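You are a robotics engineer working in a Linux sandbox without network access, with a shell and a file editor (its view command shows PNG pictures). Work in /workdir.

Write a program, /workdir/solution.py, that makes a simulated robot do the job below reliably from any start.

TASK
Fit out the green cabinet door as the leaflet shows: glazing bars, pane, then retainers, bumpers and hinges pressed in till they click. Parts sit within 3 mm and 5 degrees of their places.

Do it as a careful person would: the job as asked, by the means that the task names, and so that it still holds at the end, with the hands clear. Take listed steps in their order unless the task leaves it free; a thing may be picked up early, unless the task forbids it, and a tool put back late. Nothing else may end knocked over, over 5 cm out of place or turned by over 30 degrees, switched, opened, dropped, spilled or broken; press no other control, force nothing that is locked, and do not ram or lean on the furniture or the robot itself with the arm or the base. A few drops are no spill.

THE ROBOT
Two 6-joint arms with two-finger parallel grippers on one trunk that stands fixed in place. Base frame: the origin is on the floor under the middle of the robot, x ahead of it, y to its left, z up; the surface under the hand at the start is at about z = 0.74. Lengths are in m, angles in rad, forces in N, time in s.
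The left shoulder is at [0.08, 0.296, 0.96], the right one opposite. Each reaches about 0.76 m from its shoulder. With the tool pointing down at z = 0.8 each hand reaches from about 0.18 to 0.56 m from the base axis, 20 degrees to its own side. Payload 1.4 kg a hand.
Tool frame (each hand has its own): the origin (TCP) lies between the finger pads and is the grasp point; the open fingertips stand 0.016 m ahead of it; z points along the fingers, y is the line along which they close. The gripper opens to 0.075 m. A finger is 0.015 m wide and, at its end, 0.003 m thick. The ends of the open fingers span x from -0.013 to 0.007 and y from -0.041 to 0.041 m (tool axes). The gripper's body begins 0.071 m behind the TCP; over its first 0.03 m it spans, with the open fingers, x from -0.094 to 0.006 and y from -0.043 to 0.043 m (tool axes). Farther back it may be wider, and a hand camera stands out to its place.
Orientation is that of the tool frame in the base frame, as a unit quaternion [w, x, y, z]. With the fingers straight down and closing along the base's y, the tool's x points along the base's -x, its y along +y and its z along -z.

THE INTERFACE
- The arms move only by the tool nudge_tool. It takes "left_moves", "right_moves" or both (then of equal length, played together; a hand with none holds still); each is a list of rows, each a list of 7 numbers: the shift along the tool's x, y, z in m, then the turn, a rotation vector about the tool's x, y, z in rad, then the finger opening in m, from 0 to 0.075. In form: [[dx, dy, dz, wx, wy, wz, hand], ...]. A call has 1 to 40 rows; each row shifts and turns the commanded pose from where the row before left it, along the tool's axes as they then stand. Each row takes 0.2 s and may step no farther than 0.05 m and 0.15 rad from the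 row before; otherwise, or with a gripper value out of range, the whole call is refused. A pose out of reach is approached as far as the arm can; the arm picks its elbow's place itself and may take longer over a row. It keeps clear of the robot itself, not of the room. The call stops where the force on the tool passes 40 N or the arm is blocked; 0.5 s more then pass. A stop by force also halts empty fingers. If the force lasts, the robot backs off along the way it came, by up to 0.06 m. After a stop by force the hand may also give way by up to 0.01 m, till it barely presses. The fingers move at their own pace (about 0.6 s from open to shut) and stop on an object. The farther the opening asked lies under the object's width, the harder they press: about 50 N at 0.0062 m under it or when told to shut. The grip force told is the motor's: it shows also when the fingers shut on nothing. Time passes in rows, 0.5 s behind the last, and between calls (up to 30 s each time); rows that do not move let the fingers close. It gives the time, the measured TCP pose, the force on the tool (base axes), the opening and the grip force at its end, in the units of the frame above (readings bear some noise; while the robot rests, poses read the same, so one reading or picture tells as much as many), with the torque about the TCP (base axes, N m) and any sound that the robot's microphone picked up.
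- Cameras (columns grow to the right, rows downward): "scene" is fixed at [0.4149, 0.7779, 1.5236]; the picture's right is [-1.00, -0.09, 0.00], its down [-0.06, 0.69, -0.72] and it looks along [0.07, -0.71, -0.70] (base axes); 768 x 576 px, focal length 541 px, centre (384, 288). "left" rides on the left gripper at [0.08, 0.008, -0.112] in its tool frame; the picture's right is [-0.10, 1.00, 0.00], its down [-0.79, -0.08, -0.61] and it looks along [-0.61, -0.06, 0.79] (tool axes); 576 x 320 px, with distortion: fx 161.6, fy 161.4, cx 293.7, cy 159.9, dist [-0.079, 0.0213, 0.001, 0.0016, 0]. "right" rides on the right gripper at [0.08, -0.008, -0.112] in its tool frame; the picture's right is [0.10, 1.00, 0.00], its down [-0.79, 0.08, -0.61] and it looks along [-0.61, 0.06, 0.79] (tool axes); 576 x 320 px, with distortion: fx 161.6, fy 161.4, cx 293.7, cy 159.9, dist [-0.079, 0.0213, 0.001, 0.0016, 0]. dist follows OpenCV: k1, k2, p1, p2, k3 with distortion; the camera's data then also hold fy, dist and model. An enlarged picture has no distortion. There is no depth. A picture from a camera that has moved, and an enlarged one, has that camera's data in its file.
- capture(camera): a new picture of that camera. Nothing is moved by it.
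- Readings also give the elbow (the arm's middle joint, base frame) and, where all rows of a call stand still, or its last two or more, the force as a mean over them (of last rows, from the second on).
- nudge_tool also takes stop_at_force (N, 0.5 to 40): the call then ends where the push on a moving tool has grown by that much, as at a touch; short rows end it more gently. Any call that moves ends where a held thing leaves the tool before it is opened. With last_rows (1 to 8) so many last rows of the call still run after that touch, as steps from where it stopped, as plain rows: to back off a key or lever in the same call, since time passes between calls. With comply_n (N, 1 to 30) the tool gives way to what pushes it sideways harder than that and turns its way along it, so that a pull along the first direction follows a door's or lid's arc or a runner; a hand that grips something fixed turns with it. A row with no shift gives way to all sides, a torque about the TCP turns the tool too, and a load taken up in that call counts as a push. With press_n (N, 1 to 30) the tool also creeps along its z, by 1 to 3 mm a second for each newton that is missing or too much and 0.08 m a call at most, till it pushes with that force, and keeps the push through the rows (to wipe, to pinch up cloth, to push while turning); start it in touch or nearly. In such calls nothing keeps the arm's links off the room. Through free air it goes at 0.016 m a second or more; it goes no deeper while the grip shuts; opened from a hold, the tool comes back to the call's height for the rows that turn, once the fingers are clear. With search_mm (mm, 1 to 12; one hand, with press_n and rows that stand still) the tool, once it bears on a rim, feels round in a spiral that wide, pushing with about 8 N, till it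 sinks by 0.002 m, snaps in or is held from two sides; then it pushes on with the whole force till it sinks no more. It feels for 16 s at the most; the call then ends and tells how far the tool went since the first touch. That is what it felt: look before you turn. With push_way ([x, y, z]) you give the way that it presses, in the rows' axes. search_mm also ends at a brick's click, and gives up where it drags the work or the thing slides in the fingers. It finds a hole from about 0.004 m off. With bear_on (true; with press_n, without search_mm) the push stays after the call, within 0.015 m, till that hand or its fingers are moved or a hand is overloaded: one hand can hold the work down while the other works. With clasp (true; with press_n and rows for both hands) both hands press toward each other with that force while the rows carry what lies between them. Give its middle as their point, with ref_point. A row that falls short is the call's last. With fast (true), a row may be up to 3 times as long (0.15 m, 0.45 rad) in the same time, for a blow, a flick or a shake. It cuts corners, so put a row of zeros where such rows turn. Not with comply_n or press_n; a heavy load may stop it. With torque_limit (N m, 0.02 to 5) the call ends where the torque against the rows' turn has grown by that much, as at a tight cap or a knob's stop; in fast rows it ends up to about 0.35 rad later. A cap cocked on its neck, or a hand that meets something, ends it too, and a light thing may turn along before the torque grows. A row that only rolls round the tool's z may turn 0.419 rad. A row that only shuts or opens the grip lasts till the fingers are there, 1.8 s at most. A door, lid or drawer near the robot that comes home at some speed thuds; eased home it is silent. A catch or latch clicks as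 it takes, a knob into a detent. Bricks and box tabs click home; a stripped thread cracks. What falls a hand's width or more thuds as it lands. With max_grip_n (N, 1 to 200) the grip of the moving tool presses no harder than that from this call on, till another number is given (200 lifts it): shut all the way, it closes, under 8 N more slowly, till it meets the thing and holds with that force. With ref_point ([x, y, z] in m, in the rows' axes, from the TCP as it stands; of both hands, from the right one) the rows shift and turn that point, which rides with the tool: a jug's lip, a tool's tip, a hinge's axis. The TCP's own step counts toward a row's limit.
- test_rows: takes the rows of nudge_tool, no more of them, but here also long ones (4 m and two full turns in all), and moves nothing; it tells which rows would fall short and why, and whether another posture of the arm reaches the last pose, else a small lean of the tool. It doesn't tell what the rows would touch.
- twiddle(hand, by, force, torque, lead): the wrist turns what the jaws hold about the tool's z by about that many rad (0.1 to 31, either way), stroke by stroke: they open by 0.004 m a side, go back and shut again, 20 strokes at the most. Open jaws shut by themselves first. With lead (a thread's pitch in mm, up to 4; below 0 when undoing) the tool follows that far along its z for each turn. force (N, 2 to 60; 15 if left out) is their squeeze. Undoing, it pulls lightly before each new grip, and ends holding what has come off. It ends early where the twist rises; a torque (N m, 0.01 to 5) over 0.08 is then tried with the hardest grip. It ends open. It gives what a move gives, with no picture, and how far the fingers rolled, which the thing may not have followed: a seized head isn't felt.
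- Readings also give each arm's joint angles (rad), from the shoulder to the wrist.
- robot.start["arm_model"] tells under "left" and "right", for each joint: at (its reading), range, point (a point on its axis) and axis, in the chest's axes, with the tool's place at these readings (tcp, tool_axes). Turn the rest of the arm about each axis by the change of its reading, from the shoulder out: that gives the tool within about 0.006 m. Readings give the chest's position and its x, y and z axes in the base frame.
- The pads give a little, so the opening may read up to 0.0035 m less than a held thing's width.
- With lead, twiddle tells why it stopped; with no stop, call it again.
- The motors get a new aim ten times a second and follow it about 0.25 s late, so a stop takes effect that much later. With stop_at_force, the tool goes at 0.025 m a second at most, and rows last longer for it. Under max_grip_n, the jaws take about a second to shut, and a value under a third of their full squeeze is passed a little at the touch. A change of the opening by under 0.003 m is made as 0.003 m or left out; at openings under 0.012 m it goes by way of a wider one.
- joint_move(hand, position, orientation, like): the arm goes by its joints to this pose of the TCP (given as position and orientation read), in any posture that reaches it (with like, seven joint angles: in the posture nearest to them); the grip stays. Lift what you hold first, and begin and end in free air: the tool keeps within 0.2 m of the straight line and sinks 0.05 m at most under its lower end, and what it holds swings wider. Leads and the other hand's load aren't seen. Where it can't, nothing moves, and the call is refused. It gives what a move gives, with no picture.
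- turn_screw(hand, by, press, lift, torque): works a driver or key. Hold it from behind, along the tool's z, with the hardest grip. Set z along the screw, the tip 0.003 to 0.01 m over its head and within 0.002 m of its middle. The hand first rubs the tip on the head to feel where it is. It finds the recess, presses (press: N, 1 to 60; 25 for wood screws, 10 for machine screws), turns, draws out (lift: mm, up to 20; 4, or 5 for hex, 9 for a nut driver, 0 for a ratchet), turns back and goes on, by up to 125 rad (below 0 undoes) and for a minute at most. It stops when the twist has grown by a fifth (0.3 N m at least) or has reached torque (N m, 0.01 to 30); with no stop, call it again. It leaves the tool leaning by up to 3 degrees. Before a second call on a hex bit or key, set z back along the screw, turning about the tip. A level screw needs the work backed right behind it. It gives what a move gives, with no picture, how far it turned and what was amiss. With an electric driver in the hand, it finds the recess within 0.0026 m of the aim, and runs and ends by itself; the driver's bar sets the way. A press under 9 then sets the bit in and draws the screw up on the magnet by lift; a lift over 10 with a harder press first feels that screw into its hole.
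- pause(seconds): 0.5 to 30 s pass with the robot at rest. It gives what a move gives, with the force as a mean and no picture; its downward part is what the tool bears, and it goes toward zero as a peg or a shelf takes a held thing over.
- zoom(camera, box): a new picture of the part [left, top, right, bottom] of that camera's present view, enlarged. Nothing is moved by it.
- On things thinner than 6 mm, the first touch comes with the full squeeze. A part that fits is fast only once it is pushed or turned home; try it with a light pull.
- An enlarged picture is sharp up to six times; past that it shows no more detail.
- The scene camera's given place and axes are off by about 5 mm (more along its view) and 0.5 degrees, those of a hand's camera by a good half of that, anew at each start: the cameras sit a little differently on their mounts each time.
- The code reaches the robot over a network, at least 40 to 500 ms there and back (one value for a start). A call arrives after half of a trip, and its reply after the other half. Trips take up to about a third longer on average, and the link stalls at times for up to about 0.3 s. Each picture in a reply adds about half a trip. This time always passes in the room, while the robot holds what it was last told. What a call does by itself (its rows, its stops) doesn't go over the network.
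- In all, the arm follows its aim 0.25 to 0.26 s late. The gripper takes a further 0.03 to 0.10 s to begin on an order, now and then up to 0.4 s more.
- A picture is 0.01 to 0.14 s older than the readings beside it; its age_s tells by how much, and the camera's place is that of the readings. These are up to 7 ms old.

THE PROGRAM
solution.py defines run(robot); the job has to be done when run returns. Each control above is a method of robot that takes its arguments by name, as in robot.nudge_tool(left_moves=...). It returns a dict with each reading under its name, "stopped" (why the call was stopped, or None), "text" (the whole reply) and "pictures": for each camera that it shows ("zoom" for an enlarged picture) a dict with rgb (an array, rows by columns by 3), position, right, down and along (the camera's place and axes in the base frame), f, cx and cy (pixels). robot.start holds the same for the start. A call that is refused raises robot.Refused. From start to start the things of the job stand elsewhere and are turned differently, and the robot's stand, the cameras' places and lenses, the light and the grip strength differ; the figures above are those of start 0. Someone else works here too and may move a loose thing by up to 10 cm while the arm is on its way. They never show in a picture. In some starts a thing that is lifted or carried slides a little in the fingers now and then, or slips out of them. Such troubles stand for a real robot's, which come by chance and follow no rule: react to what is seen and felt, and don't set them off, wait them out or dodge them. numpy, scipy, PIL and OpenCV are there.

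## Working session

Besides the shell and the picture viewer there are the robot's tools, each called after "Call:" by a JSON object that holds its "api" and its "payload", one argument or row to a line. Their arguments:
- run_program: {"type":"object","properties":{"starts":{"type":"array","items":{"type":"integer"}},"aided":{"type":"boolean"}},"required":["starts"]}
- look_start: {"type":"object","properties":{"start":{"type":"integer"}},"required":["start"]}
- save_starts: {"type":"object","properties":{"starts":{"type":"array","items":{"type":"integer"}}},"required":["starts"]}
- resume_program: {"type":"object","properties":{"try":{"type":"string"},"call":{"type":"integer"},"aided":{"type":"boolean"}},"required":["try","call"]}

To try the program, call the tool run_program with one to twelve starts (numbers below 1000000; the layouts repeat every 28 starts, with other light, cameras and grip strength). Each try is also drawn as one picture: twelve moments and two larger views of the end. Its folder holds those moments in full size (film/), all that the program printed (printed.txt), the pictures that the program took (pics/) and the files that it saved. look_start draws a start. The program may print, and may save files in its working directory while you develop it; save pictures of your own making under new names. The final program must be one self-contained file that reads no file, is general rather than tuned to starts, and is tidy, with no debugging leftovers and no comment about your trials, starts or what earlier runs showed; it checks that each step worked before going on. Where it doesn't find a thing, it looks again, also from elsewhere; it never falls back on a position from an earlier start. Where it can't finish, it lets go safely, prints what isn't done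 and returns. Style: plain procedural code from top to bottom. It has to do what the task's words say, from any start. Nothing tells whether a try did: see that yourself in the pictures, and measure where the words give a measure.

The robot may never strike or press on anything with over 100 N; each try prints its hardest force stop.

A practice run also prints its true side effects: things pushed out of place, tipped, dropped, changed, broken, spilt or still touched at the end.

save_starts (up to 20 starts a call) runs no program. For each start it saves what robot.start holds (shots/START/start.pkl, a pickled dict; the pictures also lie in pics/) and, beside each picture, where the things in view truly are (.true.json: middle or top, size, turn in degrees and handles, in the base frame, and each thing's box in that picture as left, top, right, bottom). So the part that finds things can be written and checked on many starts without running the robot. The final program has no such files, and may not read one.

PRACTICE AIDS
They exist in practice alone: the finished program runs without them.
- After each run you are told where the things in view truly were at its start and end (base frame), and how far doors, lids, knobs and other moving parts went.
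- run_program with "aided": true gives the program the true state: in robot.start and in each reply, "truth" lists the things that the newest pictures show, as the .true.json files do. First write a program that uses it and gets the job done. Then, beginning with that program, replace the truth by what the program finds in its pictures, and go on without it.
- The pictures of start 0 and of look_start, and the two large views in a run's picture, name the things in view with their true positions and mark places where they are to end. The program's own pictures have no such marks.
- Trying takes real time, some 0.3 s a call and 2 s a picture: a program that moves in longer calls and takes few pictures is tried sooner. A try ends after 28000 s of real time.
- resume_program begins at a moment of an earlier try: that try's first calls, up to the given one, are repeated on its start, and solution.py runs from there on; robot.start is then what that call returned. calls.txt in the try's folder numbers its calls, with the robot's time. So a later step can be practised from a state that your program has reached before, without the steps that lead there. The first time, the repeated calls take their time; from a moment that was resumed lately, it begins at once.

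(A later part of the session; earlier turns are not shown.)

```bash
cd /workdir; cat src/g_fit.py src/h_run.py
```

```text
# ---------------------------------------------------------------- fitting

def misfit(hand, target, points):
    """How far these points of the held part are from their places, along the target's axes."""
    return apply(inv(target) @ held_pose(hand), points) - points


def look_over(hand, target, fitted):
    """Correct the hand's pose by the door, and the held part's pose by what shows of it."""
    check_hold(hand)
    corners = hand['held']['kind']['corners']
    near = np.clip(corners, [-1, -0.035, 0], [0.03, 0.035, 1])
    points = np.r_[apply(held_pose(hand), near), apply(raised(target, 0.012), near)]
    pictures = [whole_view(hand), close_up(hand, points, 6)]
    sight_door(hand, fitted, pictures)
    sight_held(hand, pictures[1:], fitted)
    log('  at', between(target, held_pose(hand)) * 1e3, 'truth', true_part(hand['held']['kind']['name'], held_pose(hand)[:3, 3]), 'est', apply(held_pose(hand), centre_of(hand['held']['kind'])) * 1e3, round(np.degrees(lean_of(held_pose(hand)))))  #D


def watch(hand, target, points, fitted):
    """The misfit of these points by a new picture."""
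    sight_door(hand, fitted, [whole_view(hand)], (0.002, 0.008), (5, 3, 2))
    return misfit(hand, target, points)


def push(hand, target, point, force):
    """The load with which a point of the held part pushes with a force, along the target's axes."""
    return load_for(hand, apply(hand['held']['pose'], point), target[:3, :3] @ force)


def lean(hand, place, load):
    """Ease the held part toward a place against what it touches."""
    q = reach(hand, holding_at(hand, place))
    aim = q + load + (DEAD_BAND + BACKLASH) * np.clip((q - links(hand)) / 0.002, -1, 1)
    if not play(hand, np.linspace(hand['aim'], aim, 7)[1:]):
        raise Trouble('the %s arm was stopped' % hand['name'])
    check_hold(hand)


def land(hand, place, point, fitted, target, above=0.016):
    """Hover over a place, look, and set this point of the held part down on it."""
    hover(hand, holding_at(hand, raised(place, above)))
    look_over(hand, target, fitted)
    come_down(hand, holding_at(hand, place), apply(hand['held']['pose'], point), above - 0.004, 0.004)


def work_in(hand, target, fitted, point, depth, weight, spots, stance):
    """Rub a point of the held part to and fro under a light weight, from spot to spot, till it has sunk to the depth.

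    stance gives the part's place and any further load for the point's height and the number of the rub.
    """
    free = np.abs(spots).max(0) > 0
    spots, spot, way, grade, gentle, level = list(np.array(spots) * MM), None, np.zeros(2), 0, 0.75, np.inf
    for rub in range(20):
        off = watch(hand, target, point, fitted)
        log('  work', grade * way, off * 1e3, true_part(hand['held']['kind']['name'], held_pose(hand)[:3, 3]))  #D
        aside = np.linalg.norm(off[:2] * free)
        if hand['clicked'] or off[2] < depth or aside > 0.01:
            return hand['clicked'] or aside < 0.004
        ahead = 0 if spot is None else way @ (spot - off[:2])
        if off[2] < level - 0.0015:
            grade = 0
        elif ahead > 0 and grade < 1.9:
            grade = max(grade + 0.25, gentle)
        elif spots:
            spot = -MM * unit(off[:2] * free) if spot is None else spots.pop(0)
            gentle *= 0.6 if ahead < -0.002 else 1
            way, grade = unit((spot - off[:2]) * free), gentle
        else:
            break
        level = off[2]
        place, load = stance(max(level - 0.002, 0), rub if grade else 0)
        lean(hand, place, load + push(hand, target, point, weight * np.r_[grade * way, -1 + 0.6 * max(grade - 1, 0)]))
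    return False


def seat_bar(hand, target, fitted):
    """Near end first: slide it into its notch and draw it against the rebate, then swing the far end into its own."""
    kind = hand['held']['kind']
    far, middle = np.array([kind['corners'][:, 0].max(), 0, 0]), np.zeros(3)
    near, spots, on_top = -far, [(0, 2), (0, -2.5), (0, 4), (0, -4)], kind['name'] == 'short bar'

    def lying(x, near_height, far_height):
        return tipped(target, near, [x, 0, near_height], [0, (near_height - far_height) / (2 * far[0]), 0])

    def near_down(height, rub):
        return lying(-0.001, height, 0.026), push(hand, target, near, [-0.8, 0, 0])

    def far_down(height, rub):
        if on_top and height < 0.0115:
            return lying(0, 0.012 - height, height), push(hand, target, near, [3 * (-1) ** rub * (rub > 0), 0, -1.3])
        return lying(0, 0, height), push(hand, target, near, [-0.7, 0, -2.2])

    land(hand, lying(0.0028, 0.012, 0.026), near, fitted, target)
    if not work_in(hand, target, fitted, near, 0.003, 2.2, spots, near_down):
        return False
    for draw in (2, 3.5, 5):
        if misfit(hand, target, near)[0] > 0.0018:
            lean(hand, lying(0, 0, 0.026), push(hand, target, near, [-draw, 0, -1]))
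            watch(hand, target, near, fitted)
            log('  draw', misfit(hand, target, near) * 1e3)  #D
    if misfit(hand, target, near)[0] > 0.004:
        return False
    if not work_in(hand, target, fitted, far, 0.0085 if on_top else 0.003, 0.1 / far[0], spots, far_down):
        return False
    if on_top:
        # The bar now lies level on the long one: shake it in its play till their laps meet.
        for x, y in ((0, 0), (3, 3), (3, -3), (-3, -3), (-3, 3), (4.5, 4.5), (4.5, -4.5), (-4.5, -4.5), (-4.5, 4.5)):
            if misfit(hand, target, kind['grip'])[2] > 0.0025:
                lean(hand, raised(target, 0.002), push(hand, target, middle, [x, y, -2.2]))
                watch(hand, target, middle, fitted)
                log('  shake', x, y, *misfit(hand, target, np.array([near, far])) * 1e3, true_part('bar', target[:3, 3]))  #D
    else:
        # The short bars come down tipped, which shifts their laps outward: leave this bar on the far side of its play.
        lean(hand, target, push(hand, target, kind['grip'], -UP) + push(hand, target, middle, [0, 2.5, 0]))
    for weight in (3, 7):
        lean(hand, target, push(hand, target, kind['grip'], -weight * UP))
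        off = watch(hand, target, np.array([near, far, kind['grip']]), fitted)
        log('  seated', *off * 1e3, true_part('bar', target[:3, 3]))  #D
        if off[:2, 2].max() < 0.004 and off[2, 2] < 0.0024:
            return True
    return False


def seat_pane(hand, target, fitted):
    """One corner first: draw it into the rebate's corner, then lower the rest."""
    corners = np.array([[-129, 79, 0], [-129, -79, 0], [129, 79, 0], [129, -79, 0]]) * MM
    inward, tip = np.array([-1, 1, 0]), np.array([-0.04, -0.025, 0])
    land(hand, tipped(target, corners[0], -0.004 * inward, tip), corners[0], fitted, target, 0.025)
    log('  landed', *misfit(hand, target, corners) * 1e3)  #D
    for force in (0.9, 1.7, 2.4):
        load = push(hand, target, corners[0], force * inward - 1.1 * UP)
        lean(hand, tipped(target, corners[0], 0.001 * inward, tip), load)
        log('  drawn', *misfit(hand, target, corners) * 1e3)  #D
    for turn in (0, 0.015, -0.015, 0):
        load = push(hand, target, corners[0], (2 if turn else 1) * inward) + push(hand, target, np.zeros(3), -2.6 * UP)
        lean(hand, tipped(target, corners[0], 0.001 * inward, [0, 0, turn]), load)
        log('  level', *misfit(hand, target, corners) * 1e3)  #D
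    lean(hand, target, push(hand, target, np.zeros(3), -2.6 * UP))
    off = watch(hand, target, corners, fitted)
    log('  seen', *off * 1e3, true_part('pane', target[:3, 3]))  #D
    return off[:, 2].max() < 0.0035


def seat_peg(hand, target, fitted):
    """Lower a retainer, bumper or hinge into its hole, as far as it goes freely."""
    foot, rim = np.zeros(3), TOP * MM - target[2, 3]
    spots = [(2.5, 0), (-2.5, 0), (0, 2), (0, -2), (4.5, 0), (-4.5, 0)]

    def upright(height, rub):
        return target @ flat(0, 0, height, 0.025 * np.sin(rub * np.pi / 2)), 0

    held = hand['held']
    land(hand, target @ flat(*held['allowance'], rim), foot, fitted, target, 0.012)
    held['allowance'] = np.clip(held['allowance'] - 0.5 * misfit(hand, target, foot)[:2], -0.003, 0.003)
    return work_in(hand, target, fitted, foot, rim / 2, 2, spots, upright)


def pulse(hand, q, point):
    """From the angles q, press a point of the tool down in short pulses of growing force until something clicks."""
    load = load_for(hand, point, -UP)
    per_newton = gap(chain(hand, q)[0], chain(hand, q + load)[0])
    step = min(0.042 / np.linalg.norm(per_newton[:3]), 0.13 / np.linalg.norm(per_newton[3:]))
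    for force in (16, 23, 30, 37, 44, 51):
        if hand['clicked']:
            return
        # A soft arm that bears hard for long counts as blocked, so the harder pulses are the quicker ones.
        fast = force > 25
        ramp = np.linspace(1, force, int(force / step / (3 if fast else 1)) + 2)
        if not play(hand, [q + load * f for f in np.r_[ramp, ramp[::-1]]], fast):
            reset_aim(hand, q)
        log('  press', round(force), len(ramp), gap(tool_at(hand, q), tool(hand)) * 1e3, hand['width'], true_part(DBG.get('part', 'x'), tool(hand)[:3, 3]))  #D
        if hand['held']:
            check_hold(hand)


def press_home(hand, target, fitted):
    """Press the held part into its hole."""
    off = watch(hand, target, np.zeros(3), fitted)
    point = apply(hand['held']['pose'], hand['held']['kind']['grip'][2] * UP)
    pulse(hand, reach(hand, raised(tool(hand), -off[2])), point)


def press_top(hand, kind, target, fitted):
    """Press on top of a part that stands in its hole, with the tips of the shut fingers."""
    head = kind['corners'][kind['corners'][:, 2] == kind['corners'][:, 2].max()]
    kind = dict(kind, grip=head.mean(0) + [-0.0015, 0, 0.0025])
    target = facing(hand, kind, target)
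    tilt = choose_tilt(hand, kind, [target], 29)
    if tilt is None:
        raise Trouble('the %s is out of reach' % kind['name'])
    goal = grasp_of(kind, target, tilt)
    set_grip(hand, 0.0)
    travel(hand, raised(goal, CARRY))
    for _ in range(4):
        hover(hand, raised(goal, 0.012))
        sight_door(hand, fitted, [whole_view(hand)])
        come_down(hand, goal, FINGERTIP, 0.008, 0.004)
        sight_door(hand, fitted, [whole_view(hand)], (0.002, 0.008), (5, 3, 2))
        miss = apply(inv(target) @ tool(hand), FINGERTIP) - kind['grip']
        log('  top', kind['name'], round(np.degrees(tilt)), miss * 1e3); close_up(hand, apply(target, head), 12)  #D
        if np.linalg.norm(miss[:2]) < 0.0025:
            pulse(hand, links(hand), FINGERTIP)
            break
    rise(hand, 0.035)


def let_go(hand):
    """Take the load off, open the fingers and rise clear."""
    opening = hand['held']['kind']['opening'] if hand['held'] else max(hand['grip'], 0.03)
    play(hand, [hand['q']])
    hand['held'] = None
    set_grip(hand, opening)
    if abs(tool(hand)[2, 1]) > 0.5:
        # One finger of a rolled hand lies under the part, and has to be drawn out lengthwise.
        glide(hand, tool(hand) @ flat(0, 0, -0.03), 0.004)
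    rise(hand, 0.035)


def put_back(hand):
    """Return the held part to where it was taken from."""
    source = hand['held']['source']
    rise(hand, max(CARRY - held_pose(hand)[2, 3], 0.01))
    carry(hand, source)
    hover(hand, holding_at(hand, raised(source, 0.02)))
    come_down(hand, holding_at(hand, source), FINGERTIP, 0.014, 0.002)
    let_go(hand)


def shows_in_place(hand, kind, target, fitted):
    pictures = [whole_view(hand), close_up(hand, apply(target, kind['corners']), 12)]
    sight_door(hand, fitted + [(kind['shape'], target)], pictures)
    spread = [0.001, 0.001, 0.001, 0.003, 0.003, 0.01 if len(kind['yaws']) > 1 else 1e-4]
    fit = match(pictures[1:], kind['shape'], inv(camera(hand)) @ target, spread, surroundings(hand, fitted), (5, 3, 2))
    off = between(target, camera(hand) @ fit['pose'])
    log('INSPECT', kind['name'], round(fit['share'], 2), round(fit['weakest'], 2), fit['count'], off * 1e3, true_part(kind['name'], target[:3, 3]))  #D
    return fit['share'] > 0.45 and np.linalg.norm(off[:3]) < 0.003


# ---------------------------------------------------------------- the job

STAGE = flat(-0.105, 0.07, TOP * MM)  # a spot on the door's near rail that both hands reach
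ASIDE = flat(-0.185, 0, 0, -np.pi / 2)  # a spot on the table before the door, where a bar can be gripped anew
RAIL = flat(-0.105, 0.147, TOP * MM, -0.12)  # a spot on the end rail, where a bar juts out and can be rolled
NEAR = flat(-0.165, 0.305, 0.0255, -np.pi / 2)  # a spot so near the left arm that its fingers can point backward


def take_turn(hands, name):
    """One hand works at a time, while the other waits at its side."""
    park(hands['right' if name == 'left' else 'left'])
    return hands[name]


def set_down(hand, kind, place, spot, fitted):
    """Move a part to a spot from which it can be taken on."""
    pick(hand, kind, place, spot, fitted)
    carry(hand, spot)
    land(hand, spot, np.zeros(3), fitted, spot, 0.012)
    lean(hand, spot, push(hand, np.eye(4), kind['grip'], -UP))
    log('  set', between(spot, held_pose(hand)) * 1e3, hand['reply'][hand['name'] + '_wrist_force']); whole_view(hand)  #D
    let_go(hand)
    whole_view(hand); log('STAGED', spot[:3, 3] * 1e3, true_part(kind['name'], spot[:3, 3]))  #D
    rise(hand, 0.06)
    return spot


def roll_back(hand, kind, place, turns, fitted):
    """Undo a quarter turn of a bar: set it on its edge, past the tipping point, then take it to the table."""
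    kind = dict(kind, grip=np.array([-58, 0, 3]) * MM, opening=0.03, proof=0.2, may_sink=np.inf)
    on_edge = tipped(RAIL, np.array([0, 0.007, 0]), 0, [np.radians(-63), 0, 0])
    set_down(hand, rolled(kind, turns), place, on_edge, fitted)
    return set_down(hand, rolled(kind, turns - 1), RAIL @ flat(0, 0.013, 0), ASIDE, fitted)


def fetch_bar(hand, kind, target, fitted):
    """Find a loose bar, and see that it lies the right way up where the hand can take it to the target."""
    _, place = find(hand, [(rolled(kind, turns), 0) for turns in (0, 1, 3, 2)], fitted)
    for _ in range(7):
        turns = turns_of(hand, kind, place, fitted) if hand['wary'] else 0
        if turns:
            place = roll_back(hand, kind, place, turns, fitted)
        elif choose_grasp(hand, kind, place, target, kind['leans'][:1]) is None:
            return set_down(hand, kind, place, ASIDE, fitted)
        else:
            return place
    raise Trouble('the %s does not lie the right way up' % kind['name'])


def fetch_hinge(hand, fitted):
    """Find a loose hinge. One that has toppled is brought near by its flange, then taken by its arm with the fingers
    pointing backward, and swung upright."""
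    names = ('hinge', 'toppled hinge')[::-1 if hand['mishaps'] % 3 == 2 else 1]
    kind, place = find(hand, [(KINDS[name], floor) for floor in (0, TOP * MM) for name in names], fitted)
    if kind['name'] == 'hinge':
        return place
    set_down(hand, kind, place, NEAR, fitted)
    kind = dict(kind, grip=np.array([60, 0, -15.5]) * MM, leeway=np.array([6, 4, 3]) * MM, width=0.02, opening=0.04,
                leans=(-16,))
    set_down(hand, kind, NEAR, STAGE @ inv(TOPPLED), fitted)
    return STAGE


def fetch(hand, kind, target, fitted):
    """The place of a loose part that rests ready to be picked up."""
    if kind['colour'] == GREEN:
        return fetch_bar(hand, kind, target, fitted)
    if kind['name'] == 'hinge':
        return fetch_hinge(hand, fitted)
    return find(hand, [(kind, 0)], fitted)[1]


def stand_clear(hands):
    """Empty the hands and bring them up to a safe height. A part that is not yet fast goes back where it was."""
    for hand in hands.values():
        if hand['held'] and not hand['clicked']:
            put_back(hand)
        elif hand['grip'] == 0:
            let_go(hand)
        height = apply(tool(hand), FINGERTIP)[2]
        if height < CLEAR - 0.015:
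            rise(hand, CLEAR - height)


def put_in(hand, kind, place, target, fitted):
    """Take a part from its place and set it in the door, pressing home those that click."""
    seat = {GREEN: seat_bar, BLUE: seat_pane}.get(kind['colour'], seat_peg)
    target = facing(hand, kind, target)
    if place is None:
        place = fetch(hand, kind, target, fitted)
    pick(hand, kind, place, target, fitted)
    carry(hand, target)
    checkpoint('carried%d' % len(fitted), *DBG['hands'].values(), target, fitted)  #D
    for _ in range(8 if seat is seat_peg else 4):
        if seat(hand, target, fitted) or hand['clicked']:
            break
        log('AGAIN')  #D
    else:
        raise Trouble('the %s would not go in' % kind['name'])
    if seat is seat_peg:
        press_home(hand, target, fitted)
    let_go(hand)
    if not hand['clicked'] and not shows_in_place(hand, kind, raised(target, 0.0015 * (seat is seat_peg)), fitted):
        raise Trouble('the %s does not show in its place' % kind['name'])


def fit_part(hands, name, kind, target, fitted):
    """Put a part in and make it fast, trying again after a mishap. False if it is in but has not clicked."""
    for hand in hands.values():
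        hand.update(clicked=False, mishaps=0)
    staged, placed, presses = None, False, 0
    DBG['part'] = kind['name']  #D
    for _ in range(10):
        try:
            stand_clear(hands)
            fast = any(hand['clicked'] for hand in hands.values()) or placed and kind['colour'] in (GREEN, BLUE)
            if fast or presses == 3:
                log('DONE', kind['name'], true_part(kind['name'], target[:3, 3]))  #D
                fitted.append((kind['shape'], target))
                checkpoint('done%d' % len(fitted), hands['left'], hands['right'], fitted)  #D
                return fast
            if placed:
                log('PRESS AGAIN')  #D
                presses += 1
                press_top(take_turn(hands, 'left' if target[1, 3] > 0.05 else 'right'), kind, target, fitted)
            elif name == 'right' and kind['name'] == 'hinge' and staged is None:
                left = take_turn(hands, 'left')
                staged = set_down(left, kind, fetch(left, kind, STAGE, fitted), STAGE, fitted)
            else:
                put_in(take_turn(hands, name), kind, staged, target, fitted)
                placed = True
        except Trouble as trouble:
            log('TROUBLE', trouble, [true_part(kind['name'], np.array(t['centre']) - [0.535, -0.05, 0.74]) for t in DBG.get('truth', []) if kind['name'].split()[-1] in t['name']])  #D
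            log('  where', ' < '.join(f.name for f in __import__('traceback').extract_tb(trouble.__traceback__)[::-1]), [h['q'] * 1e3 for h in hands.values()]); checkpoint('trouble%d' % DBG['calls'], *hands.values(), fitted)  #D
            print('Trying again: %s.' % trouble)
            staged = None
            for hand in hands.values():
                hand.update(mishaps=hand['mishaps'] + 1, wary=True)
    raise Trouble('the %s could not be fitted' % kind['name'])


STEPS = ([('left', 'long bar', flat(0, 0, NOTCH * MM, -np.pi / 2))]
         + [('left', 'short bar', flat(0, y * MM, NOTCH * MM)) for y in SHORT_BARS]
         + [('right', 'pane', flat(0, 0, LEDGE * MM, np.pi / 2))]
         + [('left', 'retainer', flat(x * MM, y * MM, 0.012)) for x, y in RETAINER_HOLES]
         + [('left', 'bumper', flat(x * MM, y * MM, 0.0115)) for x, y in BUMPER_HOLES]
         + [(name, 'hinge', flat(x * MM, y * MM, 0.010)) for name, (x, y) in zip(('right', 'left'), CUPS)])


def run(robot):
    hands = {name: make_hand(robot, name) for name in ('left', 'right')}
    DBG['hands'] = hands  #D
    fitted = []
    try:
        for name in ('right', 'left'):
            get_bearings(take_turn(hands, name))
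        for name, part, target in STEPS:
            if not fit_part(hands, name, KINDS[part], target, fitted):
                print('Not done: a %s is in its hole but did not click.' % part)
        log('FINISHED')  #D
    except (Trouble, robot.Refused) as trouble:
        log('CRASH', __import__('traceback').format_exc()[-400:])  #D
        print('Stopped: %s. Not done: %s.' % (trouble, ', '.join(part for _, part, _ in STEPS[len(fitted):])))
    for _ in range(3):
        try:
            stand_clear(hands)
            for hand in hands.values():
                park(hand)
            break
        except (Trouble, robot.Refused) as trouble:
            print('The hands are not clear: %s.' % trouble)
```

```bash
cd /workdir; cat src/e_look.py; cat dev/res.sh dev/sum.sh; cat dev/build.py
```

```text
# ---------------------------------------------------------------- looking

def snap(hand, window):
    """An enlarged picture of a window of the hand's camera, balanced on the table's colour."""
    reply = hand['robot'].zoom(camera=hand['name'], box=[float(k) for k in window])
    listen(hand, reply)
    shot = reply['pictures']['zoom']
    sample = shot['rgb'][::4, ::4].reshape(-1, 3) + 1.0
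    wood = sample[(sample[:, 0] > 1.5 * sample[:, 2]) & (sample[:, 0] > sample[:, 1]) & (sample[:, 0] > 70)]
    if len(wood) > 0.15 * len(sample):
        hand['gain'] = WOOD_RGB / np.median(wood, axis=0)
    picture = dict(rgb=(shot['rgb'] * hand['gain']).astype(np.float32), f=shot['f'],
                   centre=np.array([shot['cx'], shot['cy']]) - 0.5)
    note_picture(hand, picture, shot)  #D
    return picture


def whole_view(hand):
    height, width = hand['lens']['rgb'].shape[:2]
    return snap(hand, [0, 0, width, height])


def close_up(hand, points, margin):
    """A picture of just these points of the door's frame, with a margin in pixels."""
    lens = hand['lens']
    size = np.array(lens['rgb'].shape[1::-1])
    seen = apply(inv(camera(hand)), np.atleast_2d(points))
    seen[:, 2] = np.maximum(seen[:, 2], np.maximum(0.02, np.linalg.norm(seen[:, :2], axis=1) / 2.2))
    K = np.array([[lens['f'], 0, lens['cx']], [0, lens['fy'], lens['cy']], [0, 0, 1]])
    pixels = cv2.projectPoints(seen, np.zeros(3), np.zeros(3), K, np.array(lens['dist'], float))[0][:, 0]
    low, high = np.clip(pixels.min(0) - margin, 0, size), np.clip(pixels.max(0) + margin, 0, size)
    half = size / 2 * np.clip(((high - low) / size).max(), 1 / 6, 1)
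    middle = np.clip((low + high) / 2, half, size - half)
    return snap(hand, np.clip(np.r_[middle - half, middle + half], 0, np.r_[size, size]))


def own_bodies(hand):
    """The gripper and what it holds, as its camera sees them."""
    T = inv(hand['mount'])
    held = hand['held']
    return [(gripper_shape(hand['width']), T)] + ([(held['kind']['shape'], T @ held['pose'])] if held else [])


def sight_door(hand, fitted, pictures, spread=(0.003, 0.012), reaches=(9, 5, 3, 2), learn=False):
    """Correct the hand's idea of its pose by the door in these pictures."""
    view, others = camera(hand), own_bodies(hand)
    covariance = spread_about(view[:3, 3], np.repeat(spread, 3))
    fit = best_of(match(pictures, DOOR, inv(view), covariance, others, reaches[k:], fitted) for k in (0, 1))
    if fit['share'] < 0.8 and spread[0] > 0.01:
        steps = np.eye(6)[:2] * 1.5 * spread[0]
        fit = search(pictures, DOOR, fit, inv(view), covariance, others, reaches[1:], steps, fitted)
    seen = inv(fit['pose']) @ inv(hand['mount'])
    log('  door', round(fit['share'], 2), fit['count'], gap(tool(hand), seen) * 1e3)  #D
    if fit['share'] < (0.68 if learn else 0.45) or fit['count'] < 80:
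        return False
    if learn:
        hand['sightings'].append((links(hand), seen))
        calibrate(hand)
    hand['fix'] = gap(modelled(hand, links(hand), hand['errors']), seen)
    return True


def fingertip_pixels(pictures):
    """The two fingertips, which stay dark in all pictures while the room behind them changes."""
    first = pictures[0]
    brightest = 0
    for picture in pictures:
        shift = np.c_[np.eye(2), first['centre'] - picture['centre']]
        brightest = np.maximum(brightest, cv2.warpAffine(picture['rgb'][..., 0], shift, first['rgb'].shape[1::-1],
                                                         borderMode=cv2.BORDER_REPLICATE))
    brightest = cv2.GaussianBlur(brightest, (0, 0), 0.8)
    dark = brightest < (np.percentile(brightest, 4) + np.median(brightest)) / 2
    labels = cv2.connectedComponents(cv2.morphologyEx(dark.astype(np.uint8), cv2.MORPH_OPEN, np.ones((3, 3))))[1]
    touching = np.bincount(labels[-3], minlength=3)
    tips = []
    for label in np.argsort(-touching[1:])[:2] + 1:
        rows, columns = np.nonzero(labels == label)
        if touching[label] < 20 or np.ptp(columns[rows < rows.min() + 12]) > 22:
            return None
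        tips.append([columns[rows < rows.min() + 4].mean(), rows.min() - 0.5])
    return np.array(sorted(tips))


def place_camera(hand, pictures):
    """Find the camera's true place on the gripper from where it sees the open fingertips."""
    tips = fingertip_pixels(pictures)
    if tips is None:
        return False
    directions = rays(pictures[0], tips) @ hand['mount'][:3, :3].T
    across = [np.eye(3) - np.outer(d, d) / (d @ d) for d in directions]
    ends = [FINGERTIP + [0, s * (hand['width'] / 2 + 1.3 * MM), 0] for s in (-1, 1)]
    place = np.linalg.solve(sum(across), sum(A @ end for A, end in zip(across, ends)))
    log('mount', tips.ravel(), (place - hand['mount'][:3, 3]) @ hand['mount'][:3, :3] * 1e3, [round(float(np.linalg.norm(A @ (end - place))) * 1e3, 2) for A, end in zip(across, ends)])  #D
    if np.linalg.norm(place - hand['mount'][:3, 3]) > 0.04 or np.linalg.norm(across[0] @ (ends[0] - place)) > 0.001:
        return False
    change = flat(*(hand['mount'][:3, 3] - place))
    hand['mount'] = pose(hand['mount'][:3, :3], place)
    hand['sightings'] = [(q, T @ change) for q, T in hand['sightings']]
    return True


def fit_door(hand, picture):
    """The best fit of the door anywhere in a picture, or None."""
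    eye, others, spread, fits = camera(hand), own_bodies(hand), [0.04] * 3 + [0.12] * 3, []
    steps = np.diag([0.025, 0.025, 0.02, 0, 0, 0.15])[[1, 0, 5, 2, 1, 0]]
    for place, _ in candidates(picture, eye, DOOR, GREEN, TOP * MM, np.radians(range(0, 180, 12)), others, 0.005, 2):
        guess = inv(eye) @ place
        fits.append(match([picture], DOOR, guess, spread, others, (20, 12, 8, 5, 3, 2)))
    if not fits:
        return None
    fit = best_of(fits)
    fit = search([picture], DOOR, fit, fit['pose'], spread, others, (12, 8, 5, 3, 2), steps)
    fits = [match([picture], DOOR, fit['pose'] @ flat(0, 0, 0, turn), spread, others, (5, 3, 2)) for turn in (0, np.pi)]
    log('door fits', [(round(f['share'], 2), f['count']) for f in fits])  #D
    return best_of(fits)


def find_door(hand):
    """Look for the door from above and make its frame the hand's frame."""
    for view in ((0.40, 0.06, 1.0, -30, 12), (0.36, 0.10, 0.96, -20, 20),
                 (0.42, 0.2, 1.0, -50, 20), (0.40, 0.3, 1.0, 0, 15)):
        travel(hand, from_base(hand, *view))
        fit = fit_door(hand, whole_view(hand))
        if fit and fit['share'] > 0.72 and fit['count'] > 200:
            door = camera(hand) @ fit['pose']
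            hand['base'] = inv(flat(door[0, 3], door[1, 3], 0, yaw_of(door))) @ hand['base']
            hand['sightings'].append((links(hand), inv(fit['pose']) @ inv(hand['mount'])))
            calibrate(hand)
            return
    raise Trouble('the door was not found')


def get_bearings(hand):
    """Find the door, then learn the arm's errors and its camera's place from several views of it."""
    def fingertips():
        x, y = hand['lens']['cx'], hand['lens']['cy']
        return snap(hand, [x - 90, y - 62, x + 90, y + 38])

    hand['grip'], fingers = OPEN, []
    for view in ((0.32, 0.42, 0.98, 10, 0), (0.34, 0.33, 0.94, 0, 0), (0.30, 0.22, 0.92, 0, 0)):
        travel(hand, from_base(hand, *view))
        fingers.append(fingertips())
    find_door(hand)
    views = ((0.40, 0.08, 0.88, -25, 12), (0.47, 0.06, 0.88, -75, 30), (0.43, 0.03, 0.86, 0, 33),
             (0.50, 0.02, 0.88, -35, 47), (0.40, 0.14, 0.92, -50, 35))
    placed = False
    for k, view in enumerate(views + views):
        if k >= len(views) and placed and len(hand['sightings']) >= 4:
            break
        travel(hand, from_base(hand, *view))
        pictures = [whole_view(hand)]
        if sight_door(hand, [], pictures, (0.015, 0.05), (16, 10, 6, 3)):
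            pictures.append(close_up(hand, [[x, y, 0.02] for x in (-0.02, 0.13) for y in (-0.12, 0.12)], 0))
            sight_door(hand, [], pictures, reaches=(4, 3, 2), learn=True)
        if not placed:
            fingers.append(fingertips())
            placed = place_camera(hand, fingers)
    if not placed or len(hand['sightings']) < 4:
        raise Trouble('the %s hand could not get its bearings' % hand['name'])
    calibrate(hand)
    log('errors', hand['errors'] * 1e3, 'door in base', inv(moved(hand['base'], hand['errors'][:6]))[:3, 3] * 1e3)  #D
    for q, T in hand['sightings']: log('  res', gap(modelled(hand, q, hand['errors']), T) * 1e3)  #D


def park(hand):
    goal = from_base(hand, 0.32, 0.42, 0.98, 25, 10)
    if np.linalg.norm(gap(tool(hand), goal)[:3]) > 0.03:
        travel(hand, goal)


#!/bin/bash
# usage: res.sh RUN MORE   -> solution.py that resumes from a checkpoint of RUN and does MORE further steps
echo "RUN, MORE = $1, $2" > /tmp/par.py; cd /workdir; python3 dev/build.py dev dev/e18.py /tmp/par.py
#!/bin/bash
# usage: sum.sh RUN [pattern]
for d in $(ls -d /workdir/runs/$(printf %03d $1)_* | sort -V); do echo "== $(basename $d) $(tail -1 $d/log.txt | cut -d' ' -f1)"; grep "${2:-DONE\|TROUBLE\|AGAIN\|CRASH\|SLID\|Error\|!! [^N]}" $d/log.txt | cut -c1-${3:-130}; done
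import sys, glob, re
mode = sys.argv[1]
files = sorted(glob.glob('/workdir/src/*.py'))
parts = [open(f).read() for f in files]
if mode == 'final':
    text = ''.join(l for l in ''.join(parts).splitlines(True) if not l.rstrip().endswith('#D'))
    open('/workdir/solution.py', 'w').write(text.rstrip() + '\n')
else:
    text = parts[0] + open('/workdir/dev/dbg.py').read() + ''.join(parts[1:])
    open('/workdir/dev/lib.py', 'w').write(text)
    if mode != 'lib':
        text += ''.join(open(f).read() for f in sys.argv[2:])
        text += '''
_run = run
def run(robot):
    try:
        _run(robot)
    except Exception:
        log('CRASH', __import__('traceback').format_exc()[-600:])
    finally:
        flush_pics()
'''
        open('/workdir/solution.py', 'w').write(text)
compile(text, 'solution.py', 'exec')
print(len(text.splitlines()), 'lines')
```

```bash
cd /workdir; cp dev/final_063.py solution.py; cat dev/e31.py; cat dev/e18.py; cat dev/dbg.py; grep -n "CHECKPOINT\|PICK\|TROUBLE" runs/065_start24/log.txt | tail -20 | cut -c1-200
```

```text
def sample(hand, n=5):
    for _ in range(n):
        r = hand['robot'].pause(seconds=0.5); q = np.array(r['left_joint angles'])[JOINTS]
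        log('   t', r['clock'], (hand['aim'] - q) * 1e3, r['left_wrist_force'])
def run(robot):
    hand = pickle.load(open('/workdir/runs/065_start24/my/0635.pkl', 'rb'))['hand']; hand['robot'] = robot
    kind = KINDS['hinge']; place = flat(0.1799, 0.3171, 0, np.radians(-35)); tilt = np.radians(61)
    g = grasp_of(kind, place, tilt)
    for rep in range(2):
        travel(hand, raised(g, CARRY)); log('travel', hand['q'] * 1e3, (hand['aim'] - hand['q']) * 1e3, hand['reply']['clock']); sample(hand)
        glide(hand, raised(g, 0.055)); log('glide', hand['q'] * 1e3, (hand['aim'] - hand['q']) * 1e3, hand['reply']['clock']); sample(hand)
        glide(hand, flat(0.009, 0, 0.05) @ g); glide(hand, flat(0.009, 0, 0.1) @ g); glide(hand, flat(0.009, 0, 0.052) @ g); log('glide', hand['q'] * 1e3, (hand['aim'] - hand['q']) * 1e3, hand['reply']['clock']); sample(hand)
        rise(hand, 0.06)
        travel(hand, from_base(hand, *SURVEY_VIEWS[1])); log('view', hand['q'] * 1e3, (hand['aim'] - hand['q']) * 1e3, hand['reply']['clock']); sample(hand, 3)


def run(robot):
    state = find_checkpoint(robot, RUN)
    hands = DBG['hands'] = dict(left=state[0], right=state[1])
    for hand in hands.values():
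        hand.setdefault('mishaps', 0); hand['held'] and hand['held'].setdefault('allowance', np.zeros(2)); hand.setdefault('clicked', False)
    fitted = state[-1]
    if len(state) == 4:
        hand = [h for h in hands.values() if h['held']][0]
        kind, target = hand['held']['kind'], state[2]
        seat = {GREEN: seat_bar, BLUE: seat_pane}.get(kind['colour'], seat_peg)
        for _ in range(4):
            if seat(hand, target, fitted) or hand['clicked']:
                break
            log('AGAIN')
        if seat is seat_peg:
            press_home(hand, target, fitted)
        let_go(hand)
        shows_in_place(hand, kind, target, fitted)
        fitted.append((kind['shape'], target))
    for name, part, target in STEPS[len(fitted):][:MORE]:
        fit_part(hands, name, KINDS[part], target, fitted)
    stand_clear(hands)
import pickle, time, os
np.set_printoptions(precision=1, suppress=True, linewidth=220)
LOGF = open('log.txt' if os.path.exists('.link') else os.devnull, 'a')
DBG = dict(calls=0, pics=[], clock=0, n=0)
def log(*a):
    print(f"{DBG['calls']}/{DBG['clock']:.0f}s", ' '.join(' '.join(str(k).split(' ')).replace('  ', ' ').replace('  ', ' ').replace('[ ', '[') for k in a), file=LOGF, flush=True)
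def note_reply(hand, reply):
    hand['reply'] = reply
    if 'truth' in reply: DBG['truth'] = reply['truth']
    if 'arm_model' in reply: return
    DBG['calls'] += 1; DBG['clock'] = reply['clock']
    extra = [l for l in reply['text'].split('\n') if not l.startswith(('left_', 'right_', 'chest', 'clock', 'left joints', 'right joints', 'stops so far', 'stopped in'))]
    if extra or reply['stopped']: log('  !!', reply['stopped'], extra)
def note_picture(hand, picture, shot):
    DBG['calls'] += 1
    picture['dbg'] = {}; picture['n'] = DBG['calls']
    os.makedirs('my', exist_ok=True)
    pickle.dump(dict(raw=cv2.imencode('.png', shot['rgb'])[1], f=picture['f'], centre=picture['centre'], hand=dump_hand(hand)), open(f"my/{DBG['calls']:04d}.pkl", 'wb'))
    DBG['pics'].append(picture); flush_pics(8)
def dump_hand(hand):
    d = {k: v for k, v in hand.items() if k not in ('robot', 'reply')}
    d['lens'] = dict(d['lens'], rgb=np.broadcast_to(np.uint8(0), d['lens']['rgb'].shape[:2] + (0,)))
    return d
def draw(picture, k=1.5):
    im = cv2.resize(np.clip(picture['rgb'], 0, 255).astype(np.uint8)[..., ::-1], None, fx=k, fy=k, interpolation=cv2.INTER_CUBIC)
    for d in picture['dbg'].values():
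        for u, v, ok in zip(*d):
            cv2.circle(im, tuple(np.round(((u + .5) * k - .5) * 8).astype(int)), 7, (0, 255, 0) if ok and np.linalg.norm(u - v) < 1.5 else (0, 0, 255), -1, cv2.LINE_AA, 3)
    return im
def flush_pics(keep=0):
    while len(DBG['pics']) > keep:
        p = DBG['pics'].pop(0); cv2.imwrite(f"my/{p['n']:04d}.jpg", draw(p), [cv2.IMWRITE_JPEG_QUALITY, 88])
def load_pic(path):
    d = pickle.load(open(path, 'rb'))
    return dict(rgb=(cv2.imdecode(d['raw'], 1) * d['hand']['gain']).astype(np.float32), f=d['f'], centre=d['centre'], dbg={}), d['hand']


def checkpoint(tag, *state):
    pickle.dump((DBG['calls'], [dump_hand(s) if isinstance(s, dict) and 'robot' in s else s for s in state]), open(f'ck_{tag}.pkl', 'wb'))
    log('CHECKPOINT', tag, DBG['calls'])
def restore(robot, path):
    DBG['calls'], state = pickle.load(open(path, 'rb'))
    for s in state:
        if isinstance(s, dict) and 'mount' in s:
            s['robot'] = robot
            if s['held']: s['held']['kind'] = KINDS[s['held']['kind']['name']]; s['held'].setdefault('grasped', s['held']['pose'])
    return state
def true_part(name, near):
    things = [t for t in DBG.get('truth', []) if name.split()[-1] in t['name']]
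    if not things: return None
    t = min(things, key=lambda t: np.linalg.norm(np.array(t['centre']) - [0.535, -0.05, 0.74] - near))
    return '%.0f %.0f %.0f y%.0f t%.0f' % (*(np.array(t['centre']) - [0.535, -0.05, 0.74]) * 1e3, t['yaw'], t['tilt'])
def find_checkpoint(robot, run):
    import glob
    best = None
    for f in glob.glob(f'/workdir/runs/{run:03d}_start*/ck_*.pkl'):
        for s in pickle.load(open(f, 'rb'))[1]:
            if isinstance(s, dict) and 'mount' in s:
                d = np.abs(np.array(robot.start[s['name'] + '_joint angles'])[JOINTS] - s['q']).max()
                if best is None or d < best[0]: best = (d, f)
                break
    log('restore', best)
    return restore(robot, best[1])
def centre_of(kind):
    c = kind['corners']; return (c.min(0) + c.max(0)) / 2
def lean_of(T):
    return np.arccos(np.clip(T[2, 2], -1, 1))


489:641/1115s CHECKPOINT trouble641 641
495:648/1127s PICK left hinge [186.3 316.9 0. ] yaw -37 tilt 64
502:660/1152s TROUBLE a part slipped out of the left hand ['108 -110 50 y-90 t0', '220 235 18 y-157 t91']
504:660/1152s CHECKPOINT trouble660 660
653:713/1253s TROUBLE no toppled hinge was found ['108 -110 50 y-90 t0', '221 235 18 y-158 t91']
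655:713/1253s CHECKPOINT trouble713 713
801:761/1348s TROUBLE no hinge was found ['108 -110 50 y-90 t0', '221 235 18 y-158 t91']
803:761/1348s CHECKPOINT trouble761 761
952:809/1442s TROUBLE no hinge was found ['108 -110 50 y-90 t0', '221 235 18 y-158 t91']
954:809/1442s CHECKPOINT trouble809 809
1098:857/1537s TROUBLE no toppled hinge was found ['108 -110 50 y-90 t0', '221 235 18 y-158 t91']
1100:857/1537s CHECKPOINT trouble857 857
1248:905/1630s TROUBLE no hinge was found ['108 -110 50 y-90 t0', '221 235 18 y-158 t91']
1250:905/1630s CHECKPOINT trouble905 905
1400:953/1725s TROUBLE no hinge was found ['108 -110 50 y-90 t0', '221 235 18 y-158 t91']
1402:953/1725s CHECKPOINT trouble953 953
1557:1001/1820s TROUBLE no toppled hinge was found ['108 -110 50 y-90 t0', '221 235 18 y-158 t91']
1559:1001/1820s CHECKPOINT trouble1001 1001
1720:1049/1915s TROUBLE no hinge was found ['108 -110 50 y-90 t0', '221 235 18 y-158 t91']
1722:1049/1915s CHECKPOINT trouble1049 1049
```

```bash
cd /workdir; ls shots | wc -l; ls runs/066_start24; tail -30 runs/066_start24/log.txt | cut -c1-200
```

```text
20
calls.txt
film
film.png
log.txt
printed.txt
solution.py
5/1132s  t 1138.2 [7.2 16.4 -21. 25.4 -3.9 5.2] [-16.6, -1.2, 1.7]
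5/1132s  t 1139.6 [7.2 16.4 -21. 25.4 -3.9 5.2] [-16.0, -1.6, 2.9]
7/1145s view [-6.3 481.2 1214.8 1225.4 1617.8 30.9] [8.7 -28. 14.4 12.7 7.4 6.3] 1145.3
7/1145s  t 1146.7 [7.4 -28.8 14.2 13.1 7.2 6.2] [5.4, 1.2, 0.8]
7/1145s  t 1148.1 [7.4 -28.8 14.2 13.1 7.2 6.2] [5.4, 1.2, 1.3]
7/1145s  t 1149.6 [7.4 -28.8 14.2 13.1 7.2 6.2] [5.6, 0.3, 1.5]
8/1153s  travel lead [-2.2 -4. 48.8 -26.5 -15.3 -6.9]
8/1153s travel [-57.6 1181.8 656.1 415.3 1029.6 -349. ] [-2.2 -4. 48.8 -26.5 -15.3 -6.9] 1153.2
8/1153s  t 1154.7 [-1.9 -4.3 44. -26.2 -16.7 -6.9] [5.5, -0.5, 2.4]
8/1153s  t 1156.2 [-1.9 -4.3 42. -26.2 -15.7 -6.9] [5.4, -0.7, 2.7]
8/1153s  t 1157.7 [-1.9 -4.3 42. -26.2 -15.7 -6.9] [4.1, -0.6, 3.1]
8/1153s  t 1159.1 [-1.9 -4.3 42. -26.2 -15.7 -6.9] [4.3, -0.3, 2.7]
8/1153s  t 1160.7 [-1.9 -4.3 40. -26.2 -15.7 -6.9] [4.2, 1.1, 2.2]
9/1163s glide [-58.1 1223.9 799.1 269.5 1018.9 -344. ] [5.6 -1.4 16.3 -17. -4.5 1.8] 1162.9
9/1163s  t 1164.3 [5.5 -2.5 16.4 -16.5 -4.6 1.8] [-1.8, -0.1, 1.9]
9/1163s  t 1165.7 [5.5 -2.5 16.4 -16.5 -4.6 1.8] [-2.7, -0.9, 2.0]
9/1163s  t 1167.2 [5.5 -2.5 16.4 -16.5 -4.6 1.8] [-2.6, -0.4, 0.9]
9/1163s  t 1168.5 [5.5 -2.5 16.4 -16.5 -4.6 1.8] [-2.3, -0.4, 1.6]
9/1163s  t 1170.0 [5.5 -2.5 16.4 -16.5 -4.6 1.8] [-1.9, -0.2, 1.2]
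12/1175s glide [-52.4 1278.5 637.2 326.7 1025. -346.8] [9.4 -10. 39.6 -11.2 -3. 3.7] 1175.4
12/1175s  t 1176.8 [9. -7.5 35.8 -14.5 -3. 4. ] [-18.2, -1.2, 1.3]
12/1175s  t 1178.3 [9. -9.5 37.8 -14.5 -3. 4. ] [-17.4, -1.1, 1.2]
12/1175s  t 1179.7 [9. -9.5 37.8 -14.5 -3. 4. ] [-16.5, -1.2, 1.5]
12/1175s  t 1181.1 [9. -9.5 39.8 -14.5 -3. 4. ] [-16.9, -0.8, 0.2]
12/1175s  t 1182.5 [9. -9.5 39.8 -14.5 -3. 4. ] [-16.6, -0.2, 0.9]
14/1188s  travel lead [11.3 -28.4 9.3 17.5 9.6 11.1]
14/1188s view [-8.9 481.7 1219.9 1220.7 1615.5 26.2] [11.3 -28.4 9.3 17.5 9.6 11.1] 1188.3
14/1188s  t 1189.7 [11.4 -28.8 9.2 16.1 9.2 11.2] [7.2, 0.4, 1.3]
14/1188s  t 1191.2 [11.4 -28.8 9.2 16.1 9.2 11.2] [6.0, 0.5, 1.9]
14/1188s  t 1192.6 [11.4 -28.8 9.2 16.1 9.2 11.2] [6.1, 1.0, 0.5]
```

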